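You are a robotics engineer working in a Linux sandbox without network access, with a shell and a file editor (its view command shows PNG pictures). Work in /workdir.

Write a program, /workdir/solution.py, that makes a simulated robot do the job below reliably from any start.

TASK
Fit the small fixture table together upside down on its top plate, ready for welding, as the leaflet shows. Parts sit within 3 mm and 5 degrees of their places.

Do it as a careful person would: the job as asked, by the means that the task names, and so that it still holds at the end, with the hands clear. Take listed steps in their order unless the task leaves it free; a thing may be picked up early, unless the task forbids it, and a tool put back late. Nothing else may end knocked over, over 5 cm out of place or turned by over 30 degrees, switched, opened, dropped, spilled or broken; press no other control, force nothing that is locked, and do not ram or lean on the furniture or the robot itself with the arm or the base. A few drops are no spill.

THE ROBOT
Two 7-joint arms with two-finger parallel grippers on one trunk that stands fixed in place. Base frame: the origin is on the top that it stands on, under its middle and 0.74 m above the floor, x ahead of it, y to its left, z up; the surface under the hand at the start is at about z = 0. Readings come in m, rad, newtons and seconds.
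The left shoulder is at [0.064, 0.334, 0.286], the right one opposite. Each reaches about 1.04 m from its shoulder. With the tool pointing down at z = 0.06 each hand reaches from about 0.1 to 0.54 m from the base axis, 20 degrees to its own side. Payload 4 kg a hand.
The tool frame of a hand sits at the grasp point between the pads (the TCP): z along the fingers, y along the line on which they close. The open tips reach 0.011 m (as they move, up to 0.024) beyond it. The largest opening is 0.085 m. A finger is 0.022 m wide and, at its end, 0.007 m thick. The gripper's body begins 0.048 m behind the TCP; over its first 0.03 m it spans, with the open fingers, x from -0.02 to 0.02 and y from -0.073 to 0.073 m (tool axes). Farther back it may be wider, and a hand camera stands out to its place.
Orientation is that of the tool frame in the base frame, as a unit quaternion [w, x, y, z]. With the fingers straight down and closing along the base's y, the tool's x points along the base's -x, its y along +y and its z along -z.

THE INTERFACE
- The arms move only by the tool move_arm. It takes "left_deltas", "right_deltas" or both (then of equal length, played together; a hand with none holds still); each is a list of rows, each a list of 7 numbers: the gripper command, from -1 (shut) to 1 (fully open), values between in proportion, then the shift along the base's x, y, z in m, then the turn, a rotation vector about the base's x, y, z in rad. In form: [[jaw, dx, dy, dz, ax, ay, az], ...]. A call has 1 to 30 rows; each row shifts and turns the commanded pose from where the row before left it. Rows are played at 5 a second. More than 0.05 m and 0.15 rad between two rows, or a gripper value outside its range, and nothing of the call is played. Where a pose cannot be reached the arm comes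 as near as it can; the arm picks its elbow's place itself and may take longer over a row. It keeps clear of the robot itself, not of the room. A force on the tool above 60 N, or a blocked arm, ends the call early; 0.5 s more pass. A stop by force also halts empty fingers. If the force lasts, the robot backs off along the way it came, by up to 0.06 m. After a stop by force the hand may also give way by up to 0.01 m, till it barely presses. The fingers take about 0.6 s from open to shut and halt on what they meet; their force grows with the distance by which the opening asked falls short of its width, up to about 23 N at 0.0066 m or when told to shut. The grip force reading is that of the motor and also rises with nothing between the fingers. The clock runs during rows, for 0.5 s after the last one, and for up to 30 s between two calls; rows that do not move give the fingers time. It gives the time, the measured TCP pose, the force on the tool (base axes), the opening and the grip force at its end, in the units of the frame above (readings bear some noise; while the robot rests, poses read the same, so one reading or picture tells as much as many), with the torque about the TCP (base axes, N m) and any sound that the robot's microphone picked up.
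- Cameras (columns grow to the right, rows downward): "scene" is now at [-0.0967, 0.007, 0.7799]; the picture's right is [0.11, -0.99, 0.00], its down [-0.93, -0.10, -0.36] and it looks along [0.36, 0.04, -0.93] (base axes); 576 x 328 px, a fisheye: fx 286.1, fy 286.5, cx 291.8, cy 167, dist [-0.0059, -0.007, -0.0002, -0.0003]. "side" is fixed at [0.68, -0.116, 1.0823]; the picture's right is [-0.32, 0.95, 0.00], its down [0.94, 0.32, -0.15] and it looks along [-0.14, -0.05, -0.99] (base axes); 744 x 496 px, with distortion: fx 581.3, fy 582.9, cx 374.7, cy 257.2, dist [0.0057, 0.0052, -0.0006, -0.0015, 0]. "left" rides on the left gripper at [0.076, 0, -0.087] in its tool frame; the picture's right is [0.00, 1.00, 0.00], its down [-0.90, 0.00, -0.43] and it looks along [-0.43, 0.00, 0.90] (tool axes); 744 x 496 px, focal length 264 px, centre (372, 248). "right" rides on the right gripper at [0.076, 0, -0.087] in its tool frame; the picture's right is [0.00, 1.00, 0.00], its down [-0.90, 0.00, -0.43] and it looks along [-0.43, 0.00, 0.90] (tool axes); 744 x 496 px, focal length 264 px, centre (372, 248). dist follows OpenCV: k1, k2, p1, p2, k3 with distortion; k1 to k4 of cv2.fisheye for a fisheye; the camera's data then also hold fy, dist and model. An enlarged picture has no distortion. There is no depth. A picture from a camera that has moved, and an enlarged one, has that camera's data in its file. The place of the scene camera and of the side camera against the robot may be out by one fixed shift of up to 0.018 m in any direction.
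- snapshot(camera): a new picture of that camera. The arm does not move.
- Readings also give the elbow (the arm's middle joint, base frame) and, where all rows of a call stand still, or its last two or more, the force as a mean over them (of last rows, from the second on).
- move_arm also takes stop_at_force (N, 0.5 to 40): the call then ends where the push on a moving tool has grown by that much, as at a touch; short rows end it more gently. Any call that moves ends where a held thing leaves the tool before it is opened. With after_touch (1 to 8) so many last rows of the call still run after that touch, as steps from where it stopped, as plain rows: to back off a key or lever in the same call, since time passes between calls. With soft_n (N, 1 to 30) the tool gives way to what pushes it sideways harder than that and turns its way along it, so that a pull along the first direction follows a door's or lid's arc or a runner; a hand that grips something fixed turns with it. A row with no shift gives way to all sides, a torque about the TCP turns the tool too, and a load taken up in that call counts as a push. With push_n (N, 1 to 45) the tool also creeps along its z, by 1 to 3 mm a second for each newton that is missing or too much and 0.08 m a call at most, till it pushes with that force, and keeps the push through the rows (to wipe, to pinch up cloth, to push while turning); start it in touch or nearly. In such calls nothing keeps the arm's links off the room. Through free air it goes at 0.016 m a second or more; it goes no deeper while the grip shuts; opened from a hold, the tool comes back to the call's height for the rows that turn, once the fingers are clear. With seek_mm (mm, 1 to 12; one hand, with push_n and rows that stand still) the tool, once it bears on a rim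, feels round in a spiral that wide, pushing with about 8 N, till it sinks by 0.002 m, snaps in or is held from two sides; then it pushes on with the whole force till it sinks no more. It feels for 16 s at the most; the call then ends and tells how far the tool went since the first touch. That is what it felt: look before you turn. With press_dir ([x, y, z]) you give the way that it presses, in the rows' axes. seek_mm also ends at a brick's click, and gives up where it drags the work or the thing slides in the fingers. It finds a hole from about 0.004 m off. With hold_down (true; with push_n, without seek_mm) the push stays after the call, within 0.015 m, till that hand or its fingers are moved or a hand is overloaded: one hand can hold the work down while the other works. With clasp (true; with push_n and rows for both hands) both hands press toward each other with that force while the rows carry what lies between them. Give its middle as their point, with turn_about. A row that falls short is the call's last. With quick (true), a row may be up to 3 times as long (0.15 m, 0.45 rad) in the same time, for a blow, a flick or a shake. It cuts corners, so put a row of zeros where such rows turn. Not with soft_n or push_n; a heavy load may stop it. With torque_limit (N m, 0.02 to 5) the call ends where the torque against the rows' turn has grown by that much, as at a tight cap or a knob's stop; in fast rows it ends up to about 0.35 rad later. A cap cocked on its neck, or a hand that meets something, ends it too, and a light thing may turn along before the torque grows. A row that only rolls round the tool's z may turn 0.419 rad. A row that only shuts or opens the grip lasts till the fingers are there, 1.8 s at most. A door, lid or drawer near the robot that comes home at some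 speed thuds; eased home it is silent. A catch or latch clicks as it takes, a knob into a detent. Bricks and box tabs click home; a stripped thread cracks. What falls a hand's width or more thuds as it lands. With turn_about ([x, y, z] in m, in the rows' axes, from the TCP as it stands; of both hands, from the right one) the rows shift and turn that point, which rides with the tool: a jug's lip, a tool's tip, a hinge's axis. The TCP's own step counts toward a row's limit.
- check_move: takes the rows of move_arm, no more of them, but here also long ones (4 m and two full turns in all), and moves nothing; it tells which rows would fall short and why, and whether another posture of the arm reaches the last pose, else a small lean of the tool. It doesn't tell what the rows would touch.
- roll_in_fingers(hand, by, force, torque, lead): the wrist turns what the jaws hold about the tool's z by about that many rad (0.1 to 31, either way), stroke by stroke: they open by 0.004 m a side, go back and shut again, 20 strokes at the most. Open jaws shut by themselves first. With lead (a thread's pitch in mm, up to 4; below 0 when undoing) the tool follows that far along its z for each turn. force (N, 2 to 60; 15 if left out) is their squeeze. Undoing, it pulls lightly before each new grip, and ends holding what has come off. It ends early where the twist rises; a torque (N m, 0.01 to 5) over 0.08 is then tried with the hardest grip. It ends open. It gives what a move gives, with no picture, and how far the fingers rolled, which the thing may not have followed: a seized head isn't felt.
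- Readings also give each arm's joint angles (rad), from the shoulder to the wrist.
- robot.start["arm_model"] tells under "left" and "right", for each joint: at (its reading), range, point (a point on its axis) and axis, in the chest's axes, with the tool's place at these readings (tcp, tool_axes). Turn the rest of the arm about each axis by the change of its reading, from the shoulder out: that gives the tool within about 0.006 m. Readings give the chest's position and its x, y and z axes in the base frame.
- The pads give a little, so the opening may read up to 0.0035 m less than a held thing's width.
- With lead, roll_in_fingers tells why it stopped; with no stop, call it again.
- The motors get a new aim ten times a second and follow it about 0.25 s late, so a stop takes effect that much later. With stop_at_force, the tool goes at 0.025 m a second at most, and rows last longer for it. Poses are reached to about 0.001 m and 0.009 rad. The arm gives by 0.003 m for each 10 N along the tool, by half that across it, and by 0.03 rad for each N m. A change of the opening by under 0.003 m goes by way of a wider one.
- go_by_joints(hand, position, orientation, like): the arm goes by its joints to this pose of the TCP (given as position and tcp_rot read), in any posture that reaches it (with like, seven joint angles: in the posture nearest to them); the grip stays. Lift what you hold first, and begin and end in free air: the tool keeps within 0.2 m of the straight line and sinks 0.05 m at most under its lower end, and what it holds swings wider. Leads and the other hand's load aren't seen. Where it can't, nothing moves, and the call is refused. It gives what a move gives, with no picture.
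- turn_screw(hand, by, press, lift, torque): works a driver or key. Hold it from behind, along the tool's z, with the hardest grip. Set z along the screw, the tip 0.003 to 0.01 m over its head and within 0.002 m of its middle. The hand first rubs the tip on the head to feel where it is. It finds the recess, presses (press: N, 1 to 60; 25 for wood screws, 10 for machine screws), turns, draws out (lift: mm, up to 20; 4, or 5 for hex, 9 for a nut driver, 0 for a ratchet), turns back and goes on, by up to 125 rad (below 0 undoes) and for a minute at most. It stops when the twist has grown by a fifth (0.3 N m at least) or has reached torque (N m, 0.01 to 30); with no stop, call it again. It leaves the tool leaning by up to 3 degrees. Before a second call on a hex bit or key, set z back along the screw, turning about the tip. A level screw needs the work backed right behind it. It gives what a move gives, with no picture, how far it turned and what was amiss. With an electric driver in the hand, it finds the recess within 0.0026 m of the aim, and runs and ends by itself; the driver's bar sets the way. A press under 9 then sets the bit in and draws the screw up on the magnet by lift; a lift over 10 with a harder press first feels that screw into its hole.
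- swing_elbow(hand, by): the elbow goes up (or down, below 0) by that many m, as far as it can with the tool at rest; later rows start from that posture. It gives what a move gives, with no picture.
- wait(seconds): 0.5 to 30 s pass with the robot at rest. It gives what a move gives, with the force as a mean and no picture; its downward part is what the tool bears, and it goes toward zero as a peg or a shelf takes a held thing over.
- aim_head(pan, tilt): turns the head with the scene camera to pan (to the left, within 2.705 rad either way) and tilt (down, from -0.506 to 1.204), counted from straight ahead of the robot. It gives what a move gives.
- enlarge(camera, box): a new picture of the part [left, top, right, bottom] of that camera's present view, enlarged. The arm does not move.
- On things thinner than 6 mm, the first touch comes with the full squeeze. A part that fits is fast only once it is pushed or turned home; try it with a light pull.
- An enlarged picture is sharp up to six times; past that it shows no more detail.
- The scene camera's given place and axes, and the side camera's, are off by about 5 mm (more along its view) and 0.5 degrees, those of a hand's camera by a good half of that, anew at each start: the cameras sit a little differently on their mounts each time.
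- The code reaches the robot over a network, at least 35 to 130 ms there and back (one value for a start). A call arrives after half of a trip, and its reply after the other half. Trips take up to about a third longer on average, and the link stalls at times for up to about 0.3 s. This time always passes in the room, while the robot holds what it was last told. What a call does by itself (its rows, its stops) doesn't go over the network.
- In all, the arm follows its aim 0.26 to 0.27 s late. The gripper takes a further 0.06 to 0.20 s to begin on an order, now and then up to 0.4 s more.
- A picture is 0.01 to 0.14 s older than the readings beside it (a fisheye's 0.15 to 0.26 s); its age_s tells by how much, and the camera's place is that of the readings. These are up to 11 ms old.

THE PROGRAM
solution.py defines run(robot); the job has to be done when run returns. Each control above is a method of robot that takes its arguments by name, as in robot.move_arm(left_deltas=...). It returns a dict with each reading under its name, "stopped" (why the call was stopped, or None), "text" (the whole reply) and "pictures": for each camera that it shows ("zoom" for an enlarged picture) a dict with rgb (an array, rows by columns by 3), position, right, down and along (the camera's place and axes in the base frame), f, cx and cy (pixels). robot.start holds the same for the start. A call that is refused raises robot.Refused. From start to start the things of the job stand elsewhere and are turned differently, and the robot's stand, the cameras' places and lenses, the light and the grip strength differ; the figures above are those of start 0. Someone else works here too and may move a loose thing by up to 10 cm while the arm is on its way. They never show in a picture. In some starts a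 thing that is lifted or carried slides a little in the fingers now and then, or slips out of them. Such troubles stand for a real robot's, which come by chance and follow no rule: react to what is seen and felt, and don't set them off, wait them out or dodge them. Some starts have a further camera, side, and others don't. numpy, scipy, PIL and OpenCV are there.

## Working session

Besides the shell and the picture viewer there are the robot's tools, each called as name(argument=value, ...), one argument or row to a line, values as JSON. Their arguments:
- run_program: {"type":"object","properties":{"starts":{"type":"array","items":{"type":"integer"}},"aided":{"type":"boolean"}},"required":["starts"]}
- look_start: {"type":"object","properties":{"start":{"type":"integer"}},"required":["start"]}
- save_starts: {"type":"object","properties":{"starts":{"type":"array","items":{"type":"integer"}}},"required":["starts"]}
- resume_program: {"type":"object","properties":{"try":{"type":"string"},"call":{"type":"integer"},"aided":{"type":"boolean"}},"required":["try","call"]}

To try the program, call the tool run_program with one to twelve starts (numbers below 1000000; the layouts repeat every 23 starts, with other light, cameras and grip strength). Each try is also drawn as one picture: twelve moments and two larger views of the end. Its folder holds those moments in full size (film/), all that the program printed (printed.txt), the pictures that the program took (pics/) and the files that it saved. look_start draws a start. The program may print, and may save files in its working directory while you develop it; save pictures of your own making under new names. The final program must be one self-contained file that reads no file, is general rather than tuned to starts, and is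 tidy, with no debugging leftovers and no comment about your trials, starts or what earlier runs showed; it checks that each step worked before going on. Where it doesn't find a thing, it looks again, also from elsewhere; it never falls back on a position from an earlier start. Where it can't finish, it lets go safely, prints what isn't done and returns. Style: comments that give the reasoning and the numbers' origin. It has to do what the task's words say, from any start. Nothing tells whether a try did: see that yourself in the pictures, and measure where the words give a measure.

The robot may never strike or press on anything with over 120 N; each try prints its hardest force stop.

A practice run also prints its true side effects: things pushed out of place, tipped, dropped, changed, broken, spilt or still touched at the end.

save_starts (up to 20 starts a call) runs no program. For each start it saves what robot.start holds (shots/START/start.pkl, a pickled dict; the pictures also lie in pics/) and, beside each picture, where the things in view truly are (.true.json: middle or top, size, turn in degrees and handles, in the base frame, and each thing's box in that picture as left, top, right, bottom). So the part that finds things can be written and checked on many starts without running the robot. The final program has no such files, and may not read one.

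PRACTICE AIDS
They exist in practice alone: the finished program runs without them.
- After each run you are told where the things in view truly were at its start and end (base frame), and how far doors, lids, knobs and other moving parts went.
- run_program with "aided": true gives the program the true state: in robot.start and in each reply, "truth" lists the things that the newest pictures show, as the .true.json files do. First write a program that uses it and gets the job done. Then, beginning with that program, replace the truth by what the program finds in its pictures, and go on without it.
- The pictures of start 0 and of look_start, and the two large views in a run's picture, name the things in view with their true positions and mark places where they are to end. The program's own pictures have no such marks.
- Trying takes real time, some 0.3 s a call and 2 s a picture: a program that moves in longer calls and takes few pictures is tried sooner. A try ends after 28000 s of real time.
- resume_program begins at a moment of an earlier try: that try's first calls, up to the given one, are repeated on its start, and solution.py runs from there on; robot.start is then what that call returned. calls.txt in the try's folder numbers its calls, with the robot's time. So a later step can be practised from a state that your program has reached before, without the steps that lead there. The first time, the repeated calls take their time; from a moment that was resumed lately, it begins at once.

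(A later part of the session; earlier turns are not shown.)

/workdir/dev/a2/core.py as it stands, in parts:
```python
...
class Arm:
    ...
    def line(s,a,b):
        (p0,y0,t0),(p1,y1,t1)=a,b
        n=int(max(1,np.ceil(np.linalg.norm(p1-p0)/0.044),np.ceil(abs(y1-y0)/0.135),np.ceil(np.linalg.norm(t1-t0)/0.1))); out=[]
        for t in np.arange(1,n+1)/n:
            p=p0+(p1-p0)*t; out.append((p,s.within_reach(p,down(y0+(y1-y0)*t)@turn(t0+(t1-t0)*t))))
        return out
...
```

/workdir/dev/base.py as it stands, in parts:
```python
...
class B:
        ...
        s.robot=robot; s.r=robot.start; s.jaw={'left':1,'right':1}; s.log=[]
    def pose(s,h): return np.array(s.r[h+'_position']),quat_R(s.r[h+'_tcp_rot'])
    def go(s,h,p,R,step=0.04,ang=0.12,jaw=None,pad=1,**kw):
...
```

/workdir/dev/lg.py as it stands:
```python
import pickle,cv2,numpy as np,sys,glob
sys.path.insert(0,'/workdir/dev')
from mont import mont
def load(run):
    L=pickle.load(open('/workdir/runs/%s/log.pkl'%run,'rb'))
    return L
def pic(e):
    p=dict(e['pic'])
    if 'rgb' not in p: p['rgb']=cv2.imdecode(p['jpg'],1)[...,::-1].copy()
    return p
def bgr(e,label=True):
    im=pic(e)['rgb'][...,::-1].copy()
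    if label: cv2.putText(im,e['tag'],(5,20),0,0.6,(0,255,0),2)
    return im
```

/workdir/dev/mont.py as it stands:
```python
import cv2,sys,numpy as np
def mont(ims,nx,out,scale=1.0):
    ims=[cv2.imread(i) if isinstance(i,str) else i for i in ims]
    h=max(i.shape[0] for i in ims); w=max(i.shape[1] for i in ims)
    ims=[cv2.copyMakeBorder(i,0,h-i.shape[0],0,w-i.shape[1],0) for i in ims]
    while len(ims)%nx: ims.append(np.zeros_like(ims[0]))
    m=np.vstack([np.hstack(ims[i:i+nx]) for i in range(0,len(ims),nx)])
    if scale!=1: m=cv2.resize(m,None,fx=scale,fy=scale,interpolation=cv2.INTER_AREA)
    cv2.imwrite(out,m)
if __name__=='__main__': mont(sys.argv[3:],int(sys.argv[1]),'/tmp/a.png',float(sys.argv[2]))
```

View /tmp/a.png

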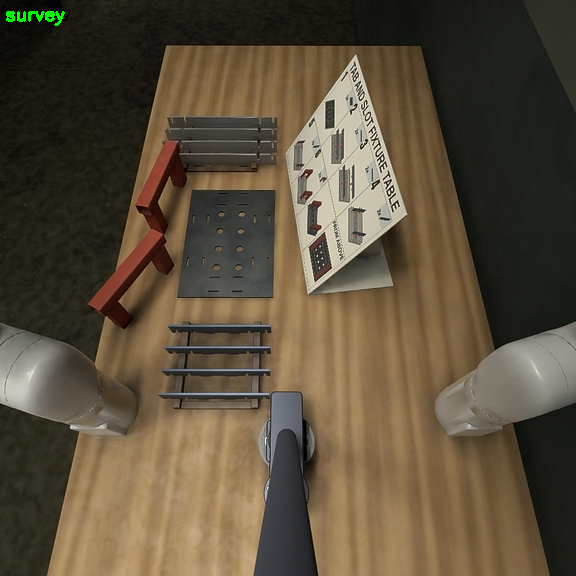

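View /tmp/b.png

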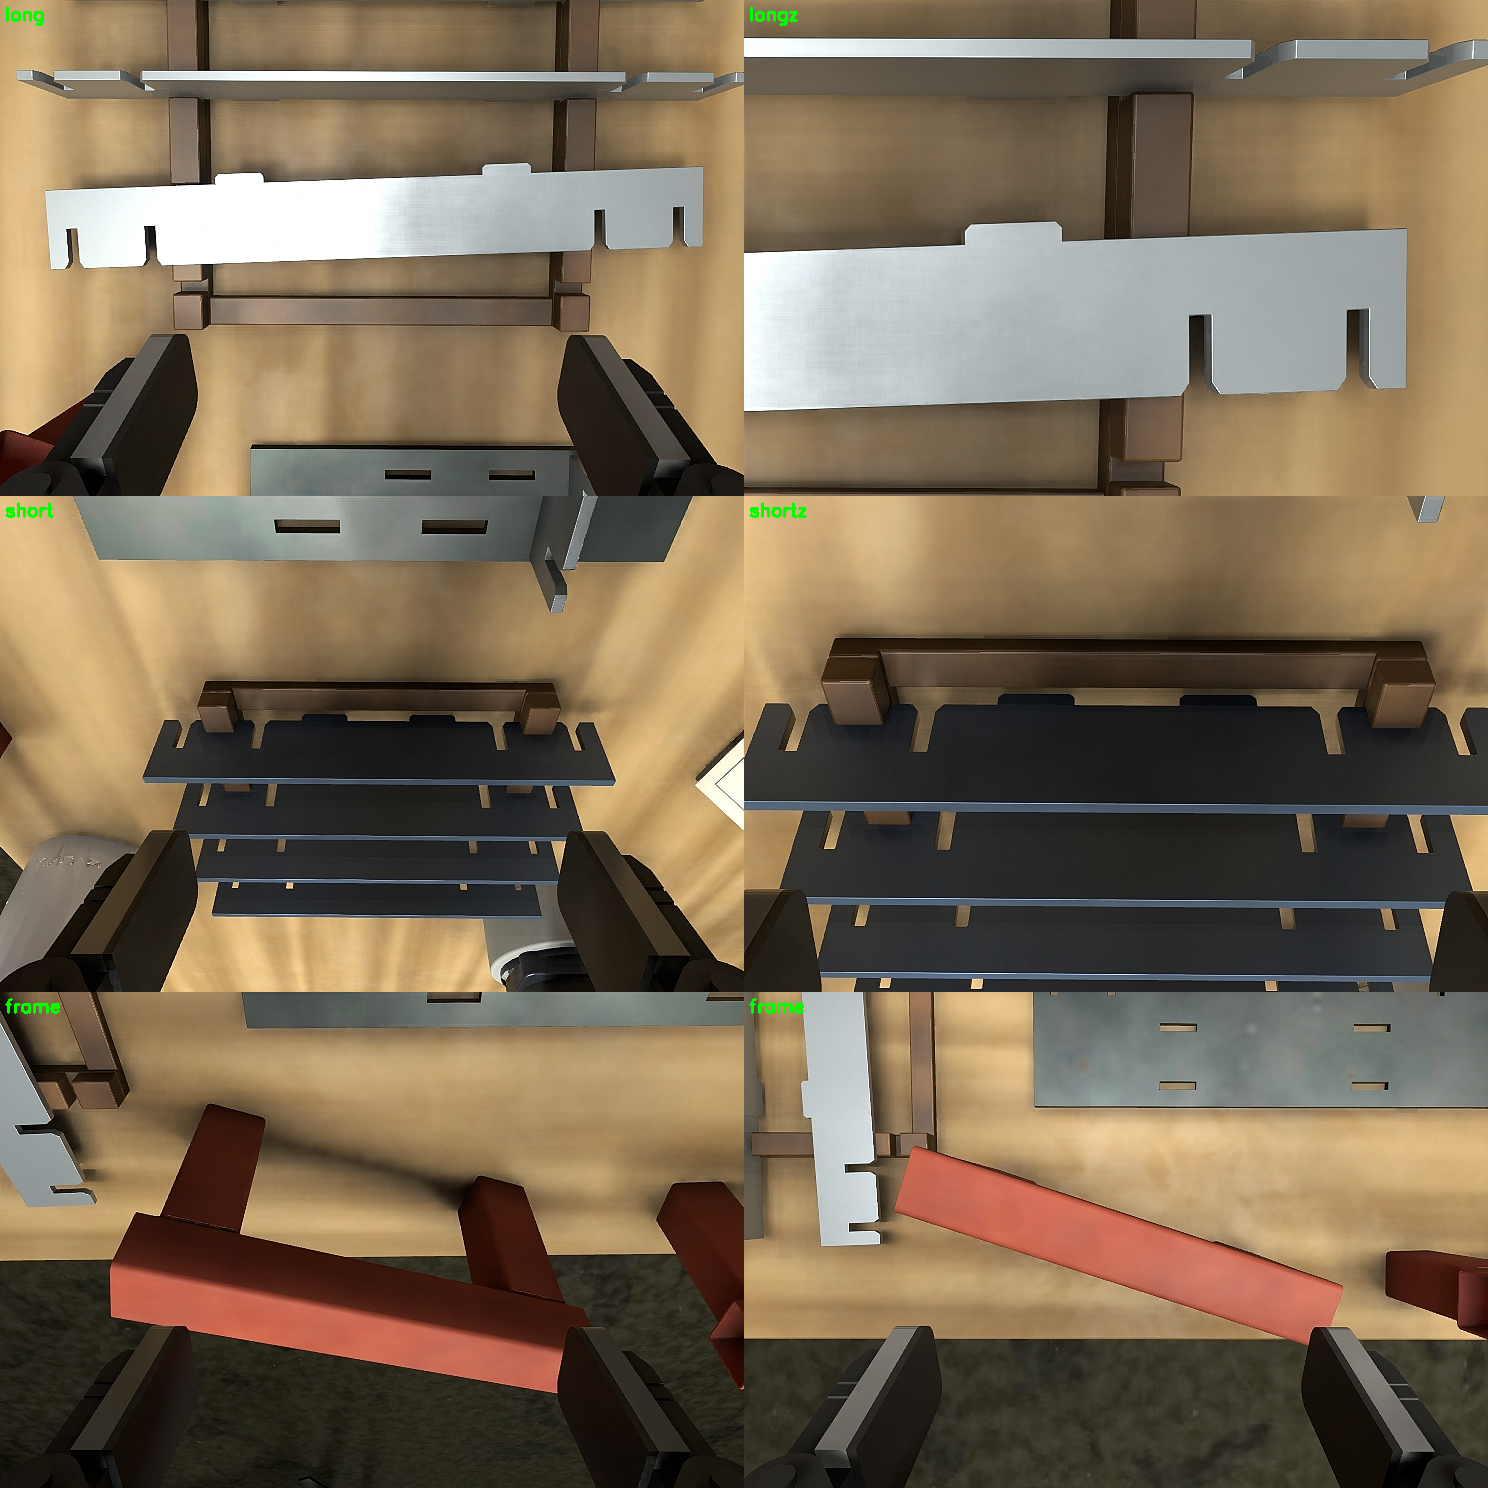

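```bash
cd /workdir/dev; cat > /tmp/m.py <<'E'
import sys; sys.path.insert(0,'/workdir/dev')
from lg import *
from base import *
L=load('015_start10')
def rect(p,O,U,V,ur,vr,res):
    u=np.arange(ur[0],ur[1],res); v=np.arange(vr[0],vr[1],res)[::-1]
    X=O+u[None,:,None]*U+v[:,None,None]*V
    R=np.array([p['right'],p['down'],p['along']]).T; x=(X-p['position'])@R
    mx=(p['cx']-0.5+p['f']*x[...,0]/x[...,2]).astype('f4'); my=(p['cy']-0.5+p['f']*x[...,1]/x[...,2]).astype('f4')
    im=cv2.remap(p['rgb'][...,::-1].copy(),mx,my,cv2.INTER_CUBIC)
    return im,u,v
def grid(im,u,v,st=0.005):
    im=im.copy()
    for g in np.arange(np.ceil(u[0]/st),np.floor(u[-1]/st)+1):
        i=int(round((g*st-u[0])/(u[1]-u[0]))); cv2.line(im,(i,0),(i,12),(0,255,0),1)
        if g%2==0: cv2.putText(im,'%d'%(g*st*1e3),(i-10,26),0,0.4,(0,255,0),1)
    for g in np.arange(np.ceil(v[-1]/st),np.floor(v[0]/st)+1):
        i=int(round((g*st-v[0])/(v[1]-v[0]))); cv2.line(im,(0,i),(12,i),(0,255,0),1); cv2.putText(im,'%d'%(g*st*1e3),(14,i+4),0,0.4,(0,255,0),1)
    return im
y=np.radians(-88); U=np.array([np.cos(y),np.sin(y),0]); V=np.cross([0,0,1],U)
print([t for t in L[1]['truth'] if t['tilt']>10])
im,u,v=rect(pic(L[1]),np.array([0.717,0.179,0.022]),U,V,(-0.16,0.16),(-0.03,0.03),0.0002)
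sig=cv2.GaussianBlur(im,(0,0),1).astype(float); s=sig[...,0]
def cross(a,ax):
    g=np.gradient(a); out=[]
    for i in range(2,len(a)-2):
        if abs(g[i])>8 and abs(g[i])>=abs(g[i-1]) and abs(g[i])>abs(g[i+1]): out.append('%.1f%s'%(ax[i]*1e3,'+' if g[i]>0 else '-'))
    return out
for vv in (0.018,0.008,-0.008,-0.012): print(vv,cross(s[np.argmin(abs(v-vv))],u))
for uu in (0,0.06,-0.06,0.1015,0.12,-0.12,0.137): print(uu,cross(s[:,np.argmin(abs(u-uu))],v))
a=grid(im,u,v)
im2,u,v=rect(pic(L[8]),np.array([0.219,0.135,0.024]),np.array([0,-1.,0]),np.array([0,0,1.]),(-0.16,0.16),(-0.03,0.03),0.0002)
im3,u,v=rect(pic(L[7]),np.array([0.219,0.135,0.024]),np.array([0,-1.,0]),np.array([0,0,1.]),(-0.16,0.16),(-0.03,0.03),0.0002)
s=cv2.GaussianBlur(im3,(0,0),1).astype(float)[...,2]
for vv in (0.0,-0.005,-0.012,-0.018): print(vv,cross(s[np.argmin(abs(v-vv))],u))
for uu in (0,0.026,0.0565,0.092): print(uu,cross(s[:,np.argmin(abs(u-uu))],v))
mont([a,grid(im2,u,v),grid(im3,u,v)],1,'/tmp/a.png')
E
python /tmp/m.py
```

```text
[{'name': 'long rib', 'centre': [0.717, 0.179, 0.02], 'size': [0.296, 0.004, 0.04], 'yaw': -88.0, 'tilt': 90, 'foot_top_z': [0.018, 0.022]}]
0.018 ['-87.2+', '-75.6+', '-74.8-', '-69.4+', '-68.6-', '-67.8+', '-46.4-', '-45.4+', '51.2+', '72.8-', '82.2-', '87.8+', '100.6-', '101.2+']
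0.008 ['-144.0+', '149.2-']
-0.008 ['-144.0+', '-135.8-', '-134.2-', '-133.6+', '-133.0-', '-131.6-', '-130.8+', '-100.8-', '-100.0+', '-99.0-', '-95.8+', '100.8-', '104.2+', '105.6+', '136.0-', '139.0+', '140.2-', '140.8+', '141.4-', '149.4-']
-0.012 ['-143.8+', '-135.8-', '-135.0+', '-133.6+', '-130.8+', '-100.6-', '-99.8+', '-95.6+', '100.8-', '104.2+', '105.8+', '106.6-', '136.0-', '140.2-', '140.8+', '141.6-', '149.4-']
0 ['16.2-', '15.6+', '-19.8-', '-20.4+']
0.06 ['20.8-', '20.2+', '19.4-', '-19.6-']
-0.06 ['19.8+', '-20.0-']
0.1015 ['15.8+', '-1.6-']
0.12 ['15.8+', '-19.4-']
-0.12 ['15.4+', '-19.8-']
0.137 ['15.8+', '-1.6-']
0.0 ['-100.8-', '-92.6-', '-90.6+', '-90.0-', '-87.4-', '-56.0+', '-52.2-', '55.8+', '59.6-', '60.6-', '91.0+', '94.2-', '104.4+']
-0.005 ['-100.8-', '-90.6+', '-87.6-', '-57.0+', '-56.0+', '-52.2-', '55.8+', '59.6-', '60.8-', '91.0+', '91.8-', '94.2-', '104.4+']
-0.012 ['-100.8-', '-91.4+', '-87.4-', '-80.8+', '-67.2-', '-57.0+', '-52.2-', '56.0+', '60.6-', '85.0-', '91.0+', '95.6-', '96.4+', '104.4+']
-0.018 ['-83.8-', '-83.0+', '-70.0-', '-65.8-', '-63.0+', '-35.0-', '-13.2+', '17.0-', '38.6+', '67.0-', '74.0+', '87.4-', '88.2+']
0 ['22.4+', '20.0+', '19.2-', '-16.2+', '-17.2-', '-23.2-']
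0.026 ['22.4+', '19.6-', '-20.6+', '-23.2-']
0.0565 ['26.8+', '22.4+', '20.4+', '19.6-', '2.2+', '-23.2-']
0.092 ['22.8-', '19.6-', '2.4+']
```

View /tmp/a.png

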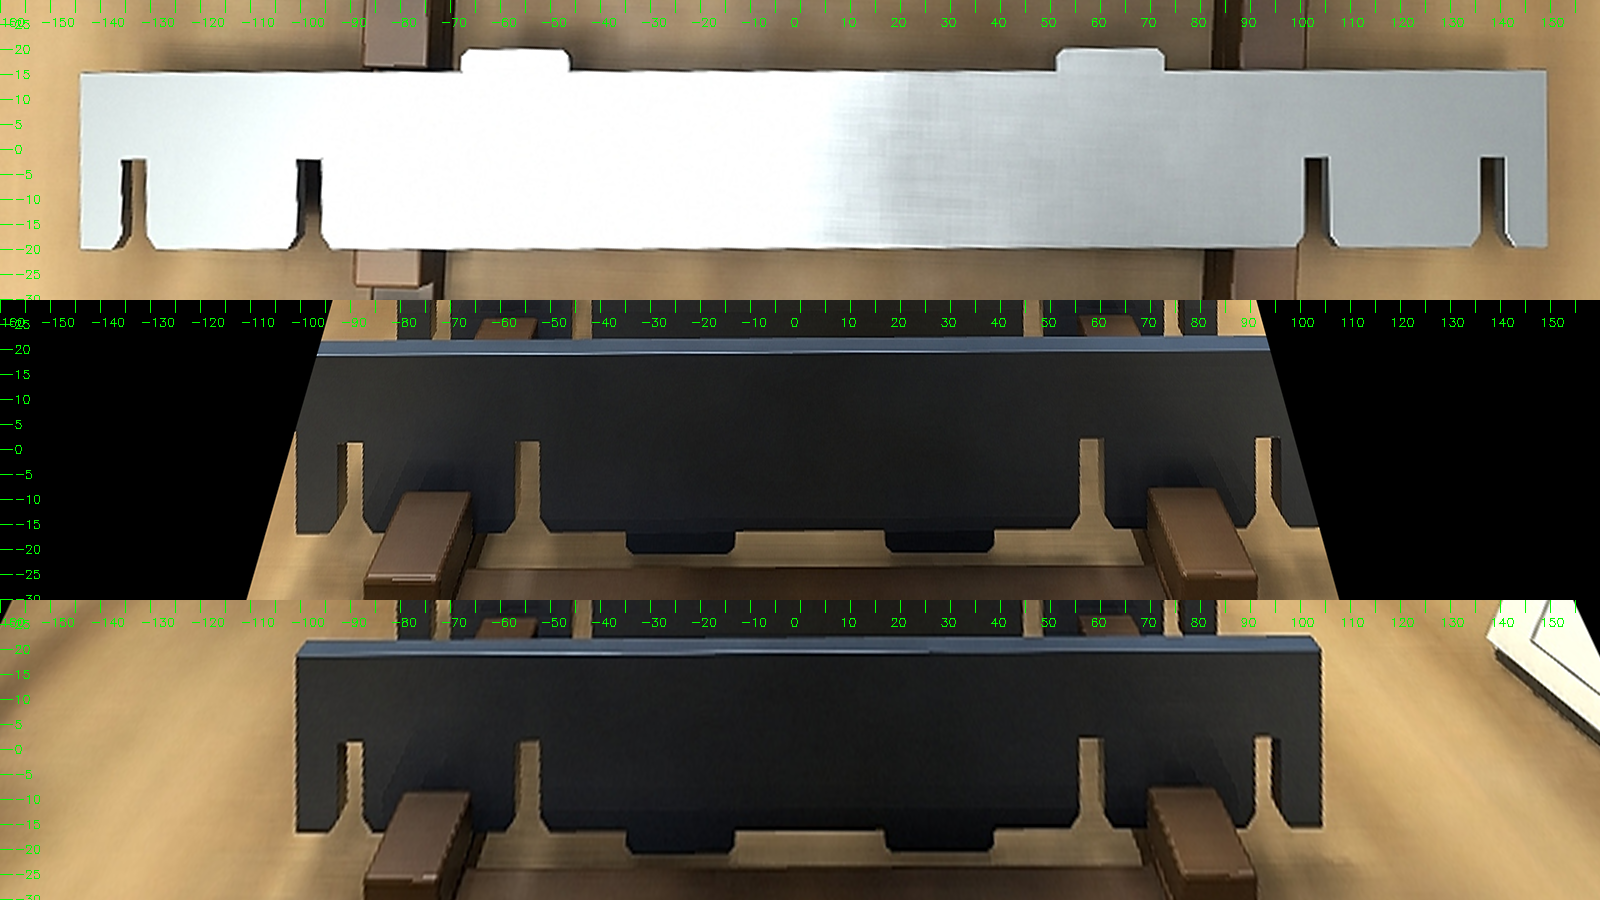

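```bash
cd /workdir/dev; cat > /tmp/m.py <<'E'
import sys; sys.path.insert(0,'/workdir/dev')
from lg import *
import json
for s in range(0,25,2):
    st=pickle.load(open('/workdir/shots/%d/start.pkl'%s,'rb'))
    o=[]
    for c,p in st['pictures'].items():
        if c=='side': continue
        im=p['rgb'].reshape(-1,3).astype(float); R,G,B=im.T
        a=np.log((R+6)/(B+6)); b=np.log((R+6)/(G+6)); m=(a>0.3)&(b<0.5*a)&(G>60)
        o.append('%s f%.0f %s a%.2f b%.2f G%.0f'%(c[0],p['f'],'D' if 'dist' in p else '-',np.median(a[m]),np.median(b[m]),np.median(G[m])))
    tr=json.load(open(glob.glob('/workdir/shots/%d/pics/*scene*.true.json'%s)[0]))
    tr=tr if isinstance(tr,list) else tr.get('things',tr)
    print(s,o,[t['foot_top_z'] for t in tr if 'plate' in t['name']],st['chest position'])
print(st['arm_model']['left']['range'])
ims=[]
for r in ['013_start0','013_start1','013_start2','013_start7','013_start9','013_start22']:
    L=load(r); ims+=[bgr(L[2]),bgr([e for e in L if e['tag']=='above long rib'][0]),bgr([e for e in L if e['tag']=='over long rib'][-1])]
mont(ims,3,'/tmp/a.png',0.6)
E
python /tmp/m.py
```

```text
0 ['s f286 D a0.48 b0.15 G113', 'r f264 - a0.49 b0.15 G118', 'l f264 - a0.56 b0.20 G109'] [[0.0, 0.005]] [-0.0001, -0.0, 0.2858]
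2 ['s f286 D a0.63 b0.25 G123', 'r f264 - a0.69 b0.26 G98', 'l f264 - a0.55 b0.19 G117'] [[0.0, 0.005]] [-0.0001, -0.0, 0.2858]
4 ['s f286 D a0.43 b0.12 G147', 'r f264 - a0.53 b0.18 G110', 'l f264 - a0.56 b0.18 G127'] [[0.0, 0.005]] [-0.0001, 0.0001, 0.2858]
6 ['s f286 D a0.48 b0.17 G130', 'r f264 - a0.51 b0.19 G115', 'l f264 - a0.46 b0.15 G143'] [[0.0, 0.005]] [0.0001, -0.0, 0.2859]
8 ['s f286 D a0.50 b0.15 G86', 'r f264 - a0.58 b0.18 G98', 'l f264 - a0.60 b0.18 G115'] [[0.0, 0.005]] [-0.0001, -0.0001, 0.2859]
10 ['s f286 D a0.51 b0.18 G135', 'r f264 - a0.49 b0.16 G138', 'l f264 - a0.56 b0.19 G149'] [[0.0, 0.005]] [0.0001, -0.0, 0.2859]
12 ['s f286 D a0.52 b0.20 G129', 'r f264 - a0.54 b0.20 G91', 'l f264 - a0.61 b0.23 G134'] [[0.0, 0.005]] [-0.0002, -0.0, 0.2857]
14 ['s f286 D a0.49 b0.18 G146', 'r f264 - a0.48 b0.18 G118', 'l f264 - a0.65 b0.27 G123'] [[0.0, 0.005]] [-0.0002, -0.0001, 0.2856]
16 ['s f286 D a0.36 b0.08 G110', 'r f264 - a0.41 b0.13 G124', 'l f264 - a0.41 b0.12 G133'] [[0.0, 0.005]] [0.0001, 0.0, 0.2858]
18 ['s f286 D a0.52 b0.17 G112', 'r f264 - a0.58 b0.20 G99', 'l f264 - a0.56 b0.19 G150'] [[0.0, 0.005]] [-0.0, 0.0001, 0.2859]
20 ['s f286 D a0.47 b0.18 G131', 'r f264 - a0.33 b0.05 G142', 'l f264 - a0.50 b0.18 G119'] [[0.0, 0.005]] [0.0001, -0.0, 0.2857]
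22 ['s f286 D a0.60 b0.22 G115', 'r f264 - a0.60 b0.22 G119', 'l f264 - a0.59 b0.20 G142'] [[0.0, 0.005]] [-0.0001, 0.0001, 0.2859]
24 ['s f286 D a0.44 b0.14 G130', 'r f264 - a0.47 b0.15 G113', 'l f264 - a0.50 b0.18 G135'] [[0.0, 0.005]] [-0.0001, -0.0002, 0.286]
[[-3.05433, 3.05433], [-2.19911, 2.19911], [-3.05433, 3.05433], [0.03491, 2.53073], [-3.05433, 3.05433], [-2.04204, 2.04204], [-3.05433, 3.05433]]Traceback (most recent call last):
  File "/tmp/m.py", line 18, in <module>
    L=load(r); ims+=[bgr(L[2]),bgr([e for e in L if e['tag']=='above long rib'][0]),bgr([e for e in L if e['tag']=='over long rib'][-1])]
                                   ~~~~~~~~~~~~~~~~~~~~~~~~~~~~~~~~~~~~~~~~~~~~^^^
IndexError: list index out of range
```

View /tmp/a.png

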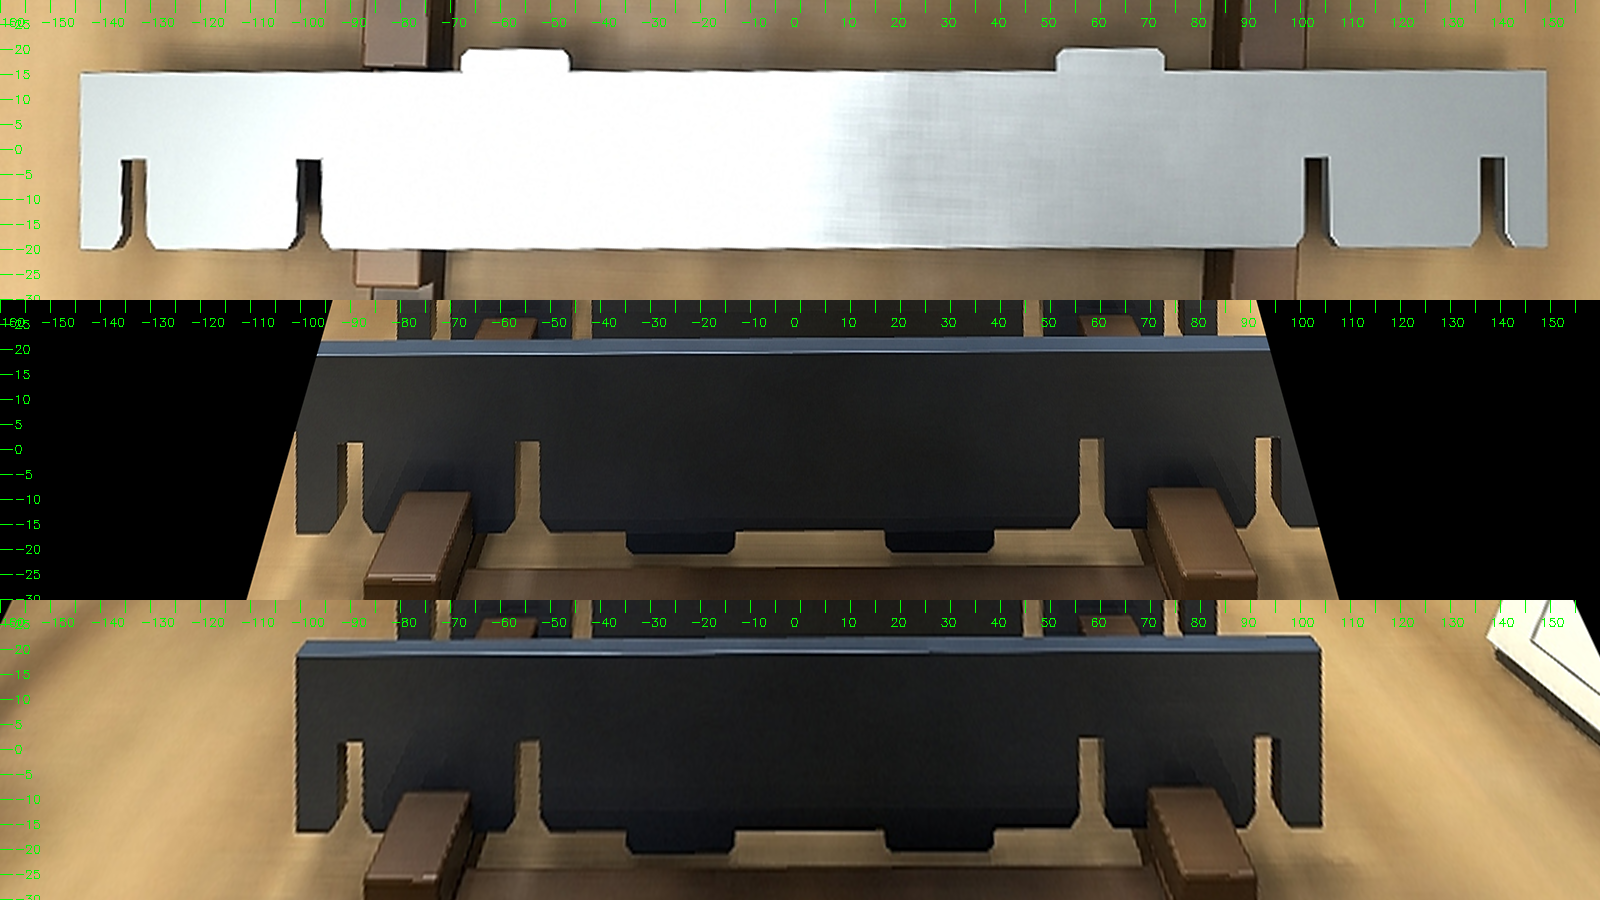

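```bash
cd /workdir/dev; cat > /tmp/m.py <<'E'
import sys; sys.path.insert(0,'/workdir/dev')
from lg import *
ims=[]
for r in ['013_start0','013_start1','013_start7','013_start9']:
    L=load(r); ims+=[bgr(L[2]),bgr([e for e in L if e['tag']=='above long rib'][0]),bgr([e for e in L if e['tag'].startswith('over') and 'rib' in e['tag']][-1])]
mont(ims,3,'/tmp/a.png',0.66)
E
python /tmp/m.py
```

```text
(no output)
```

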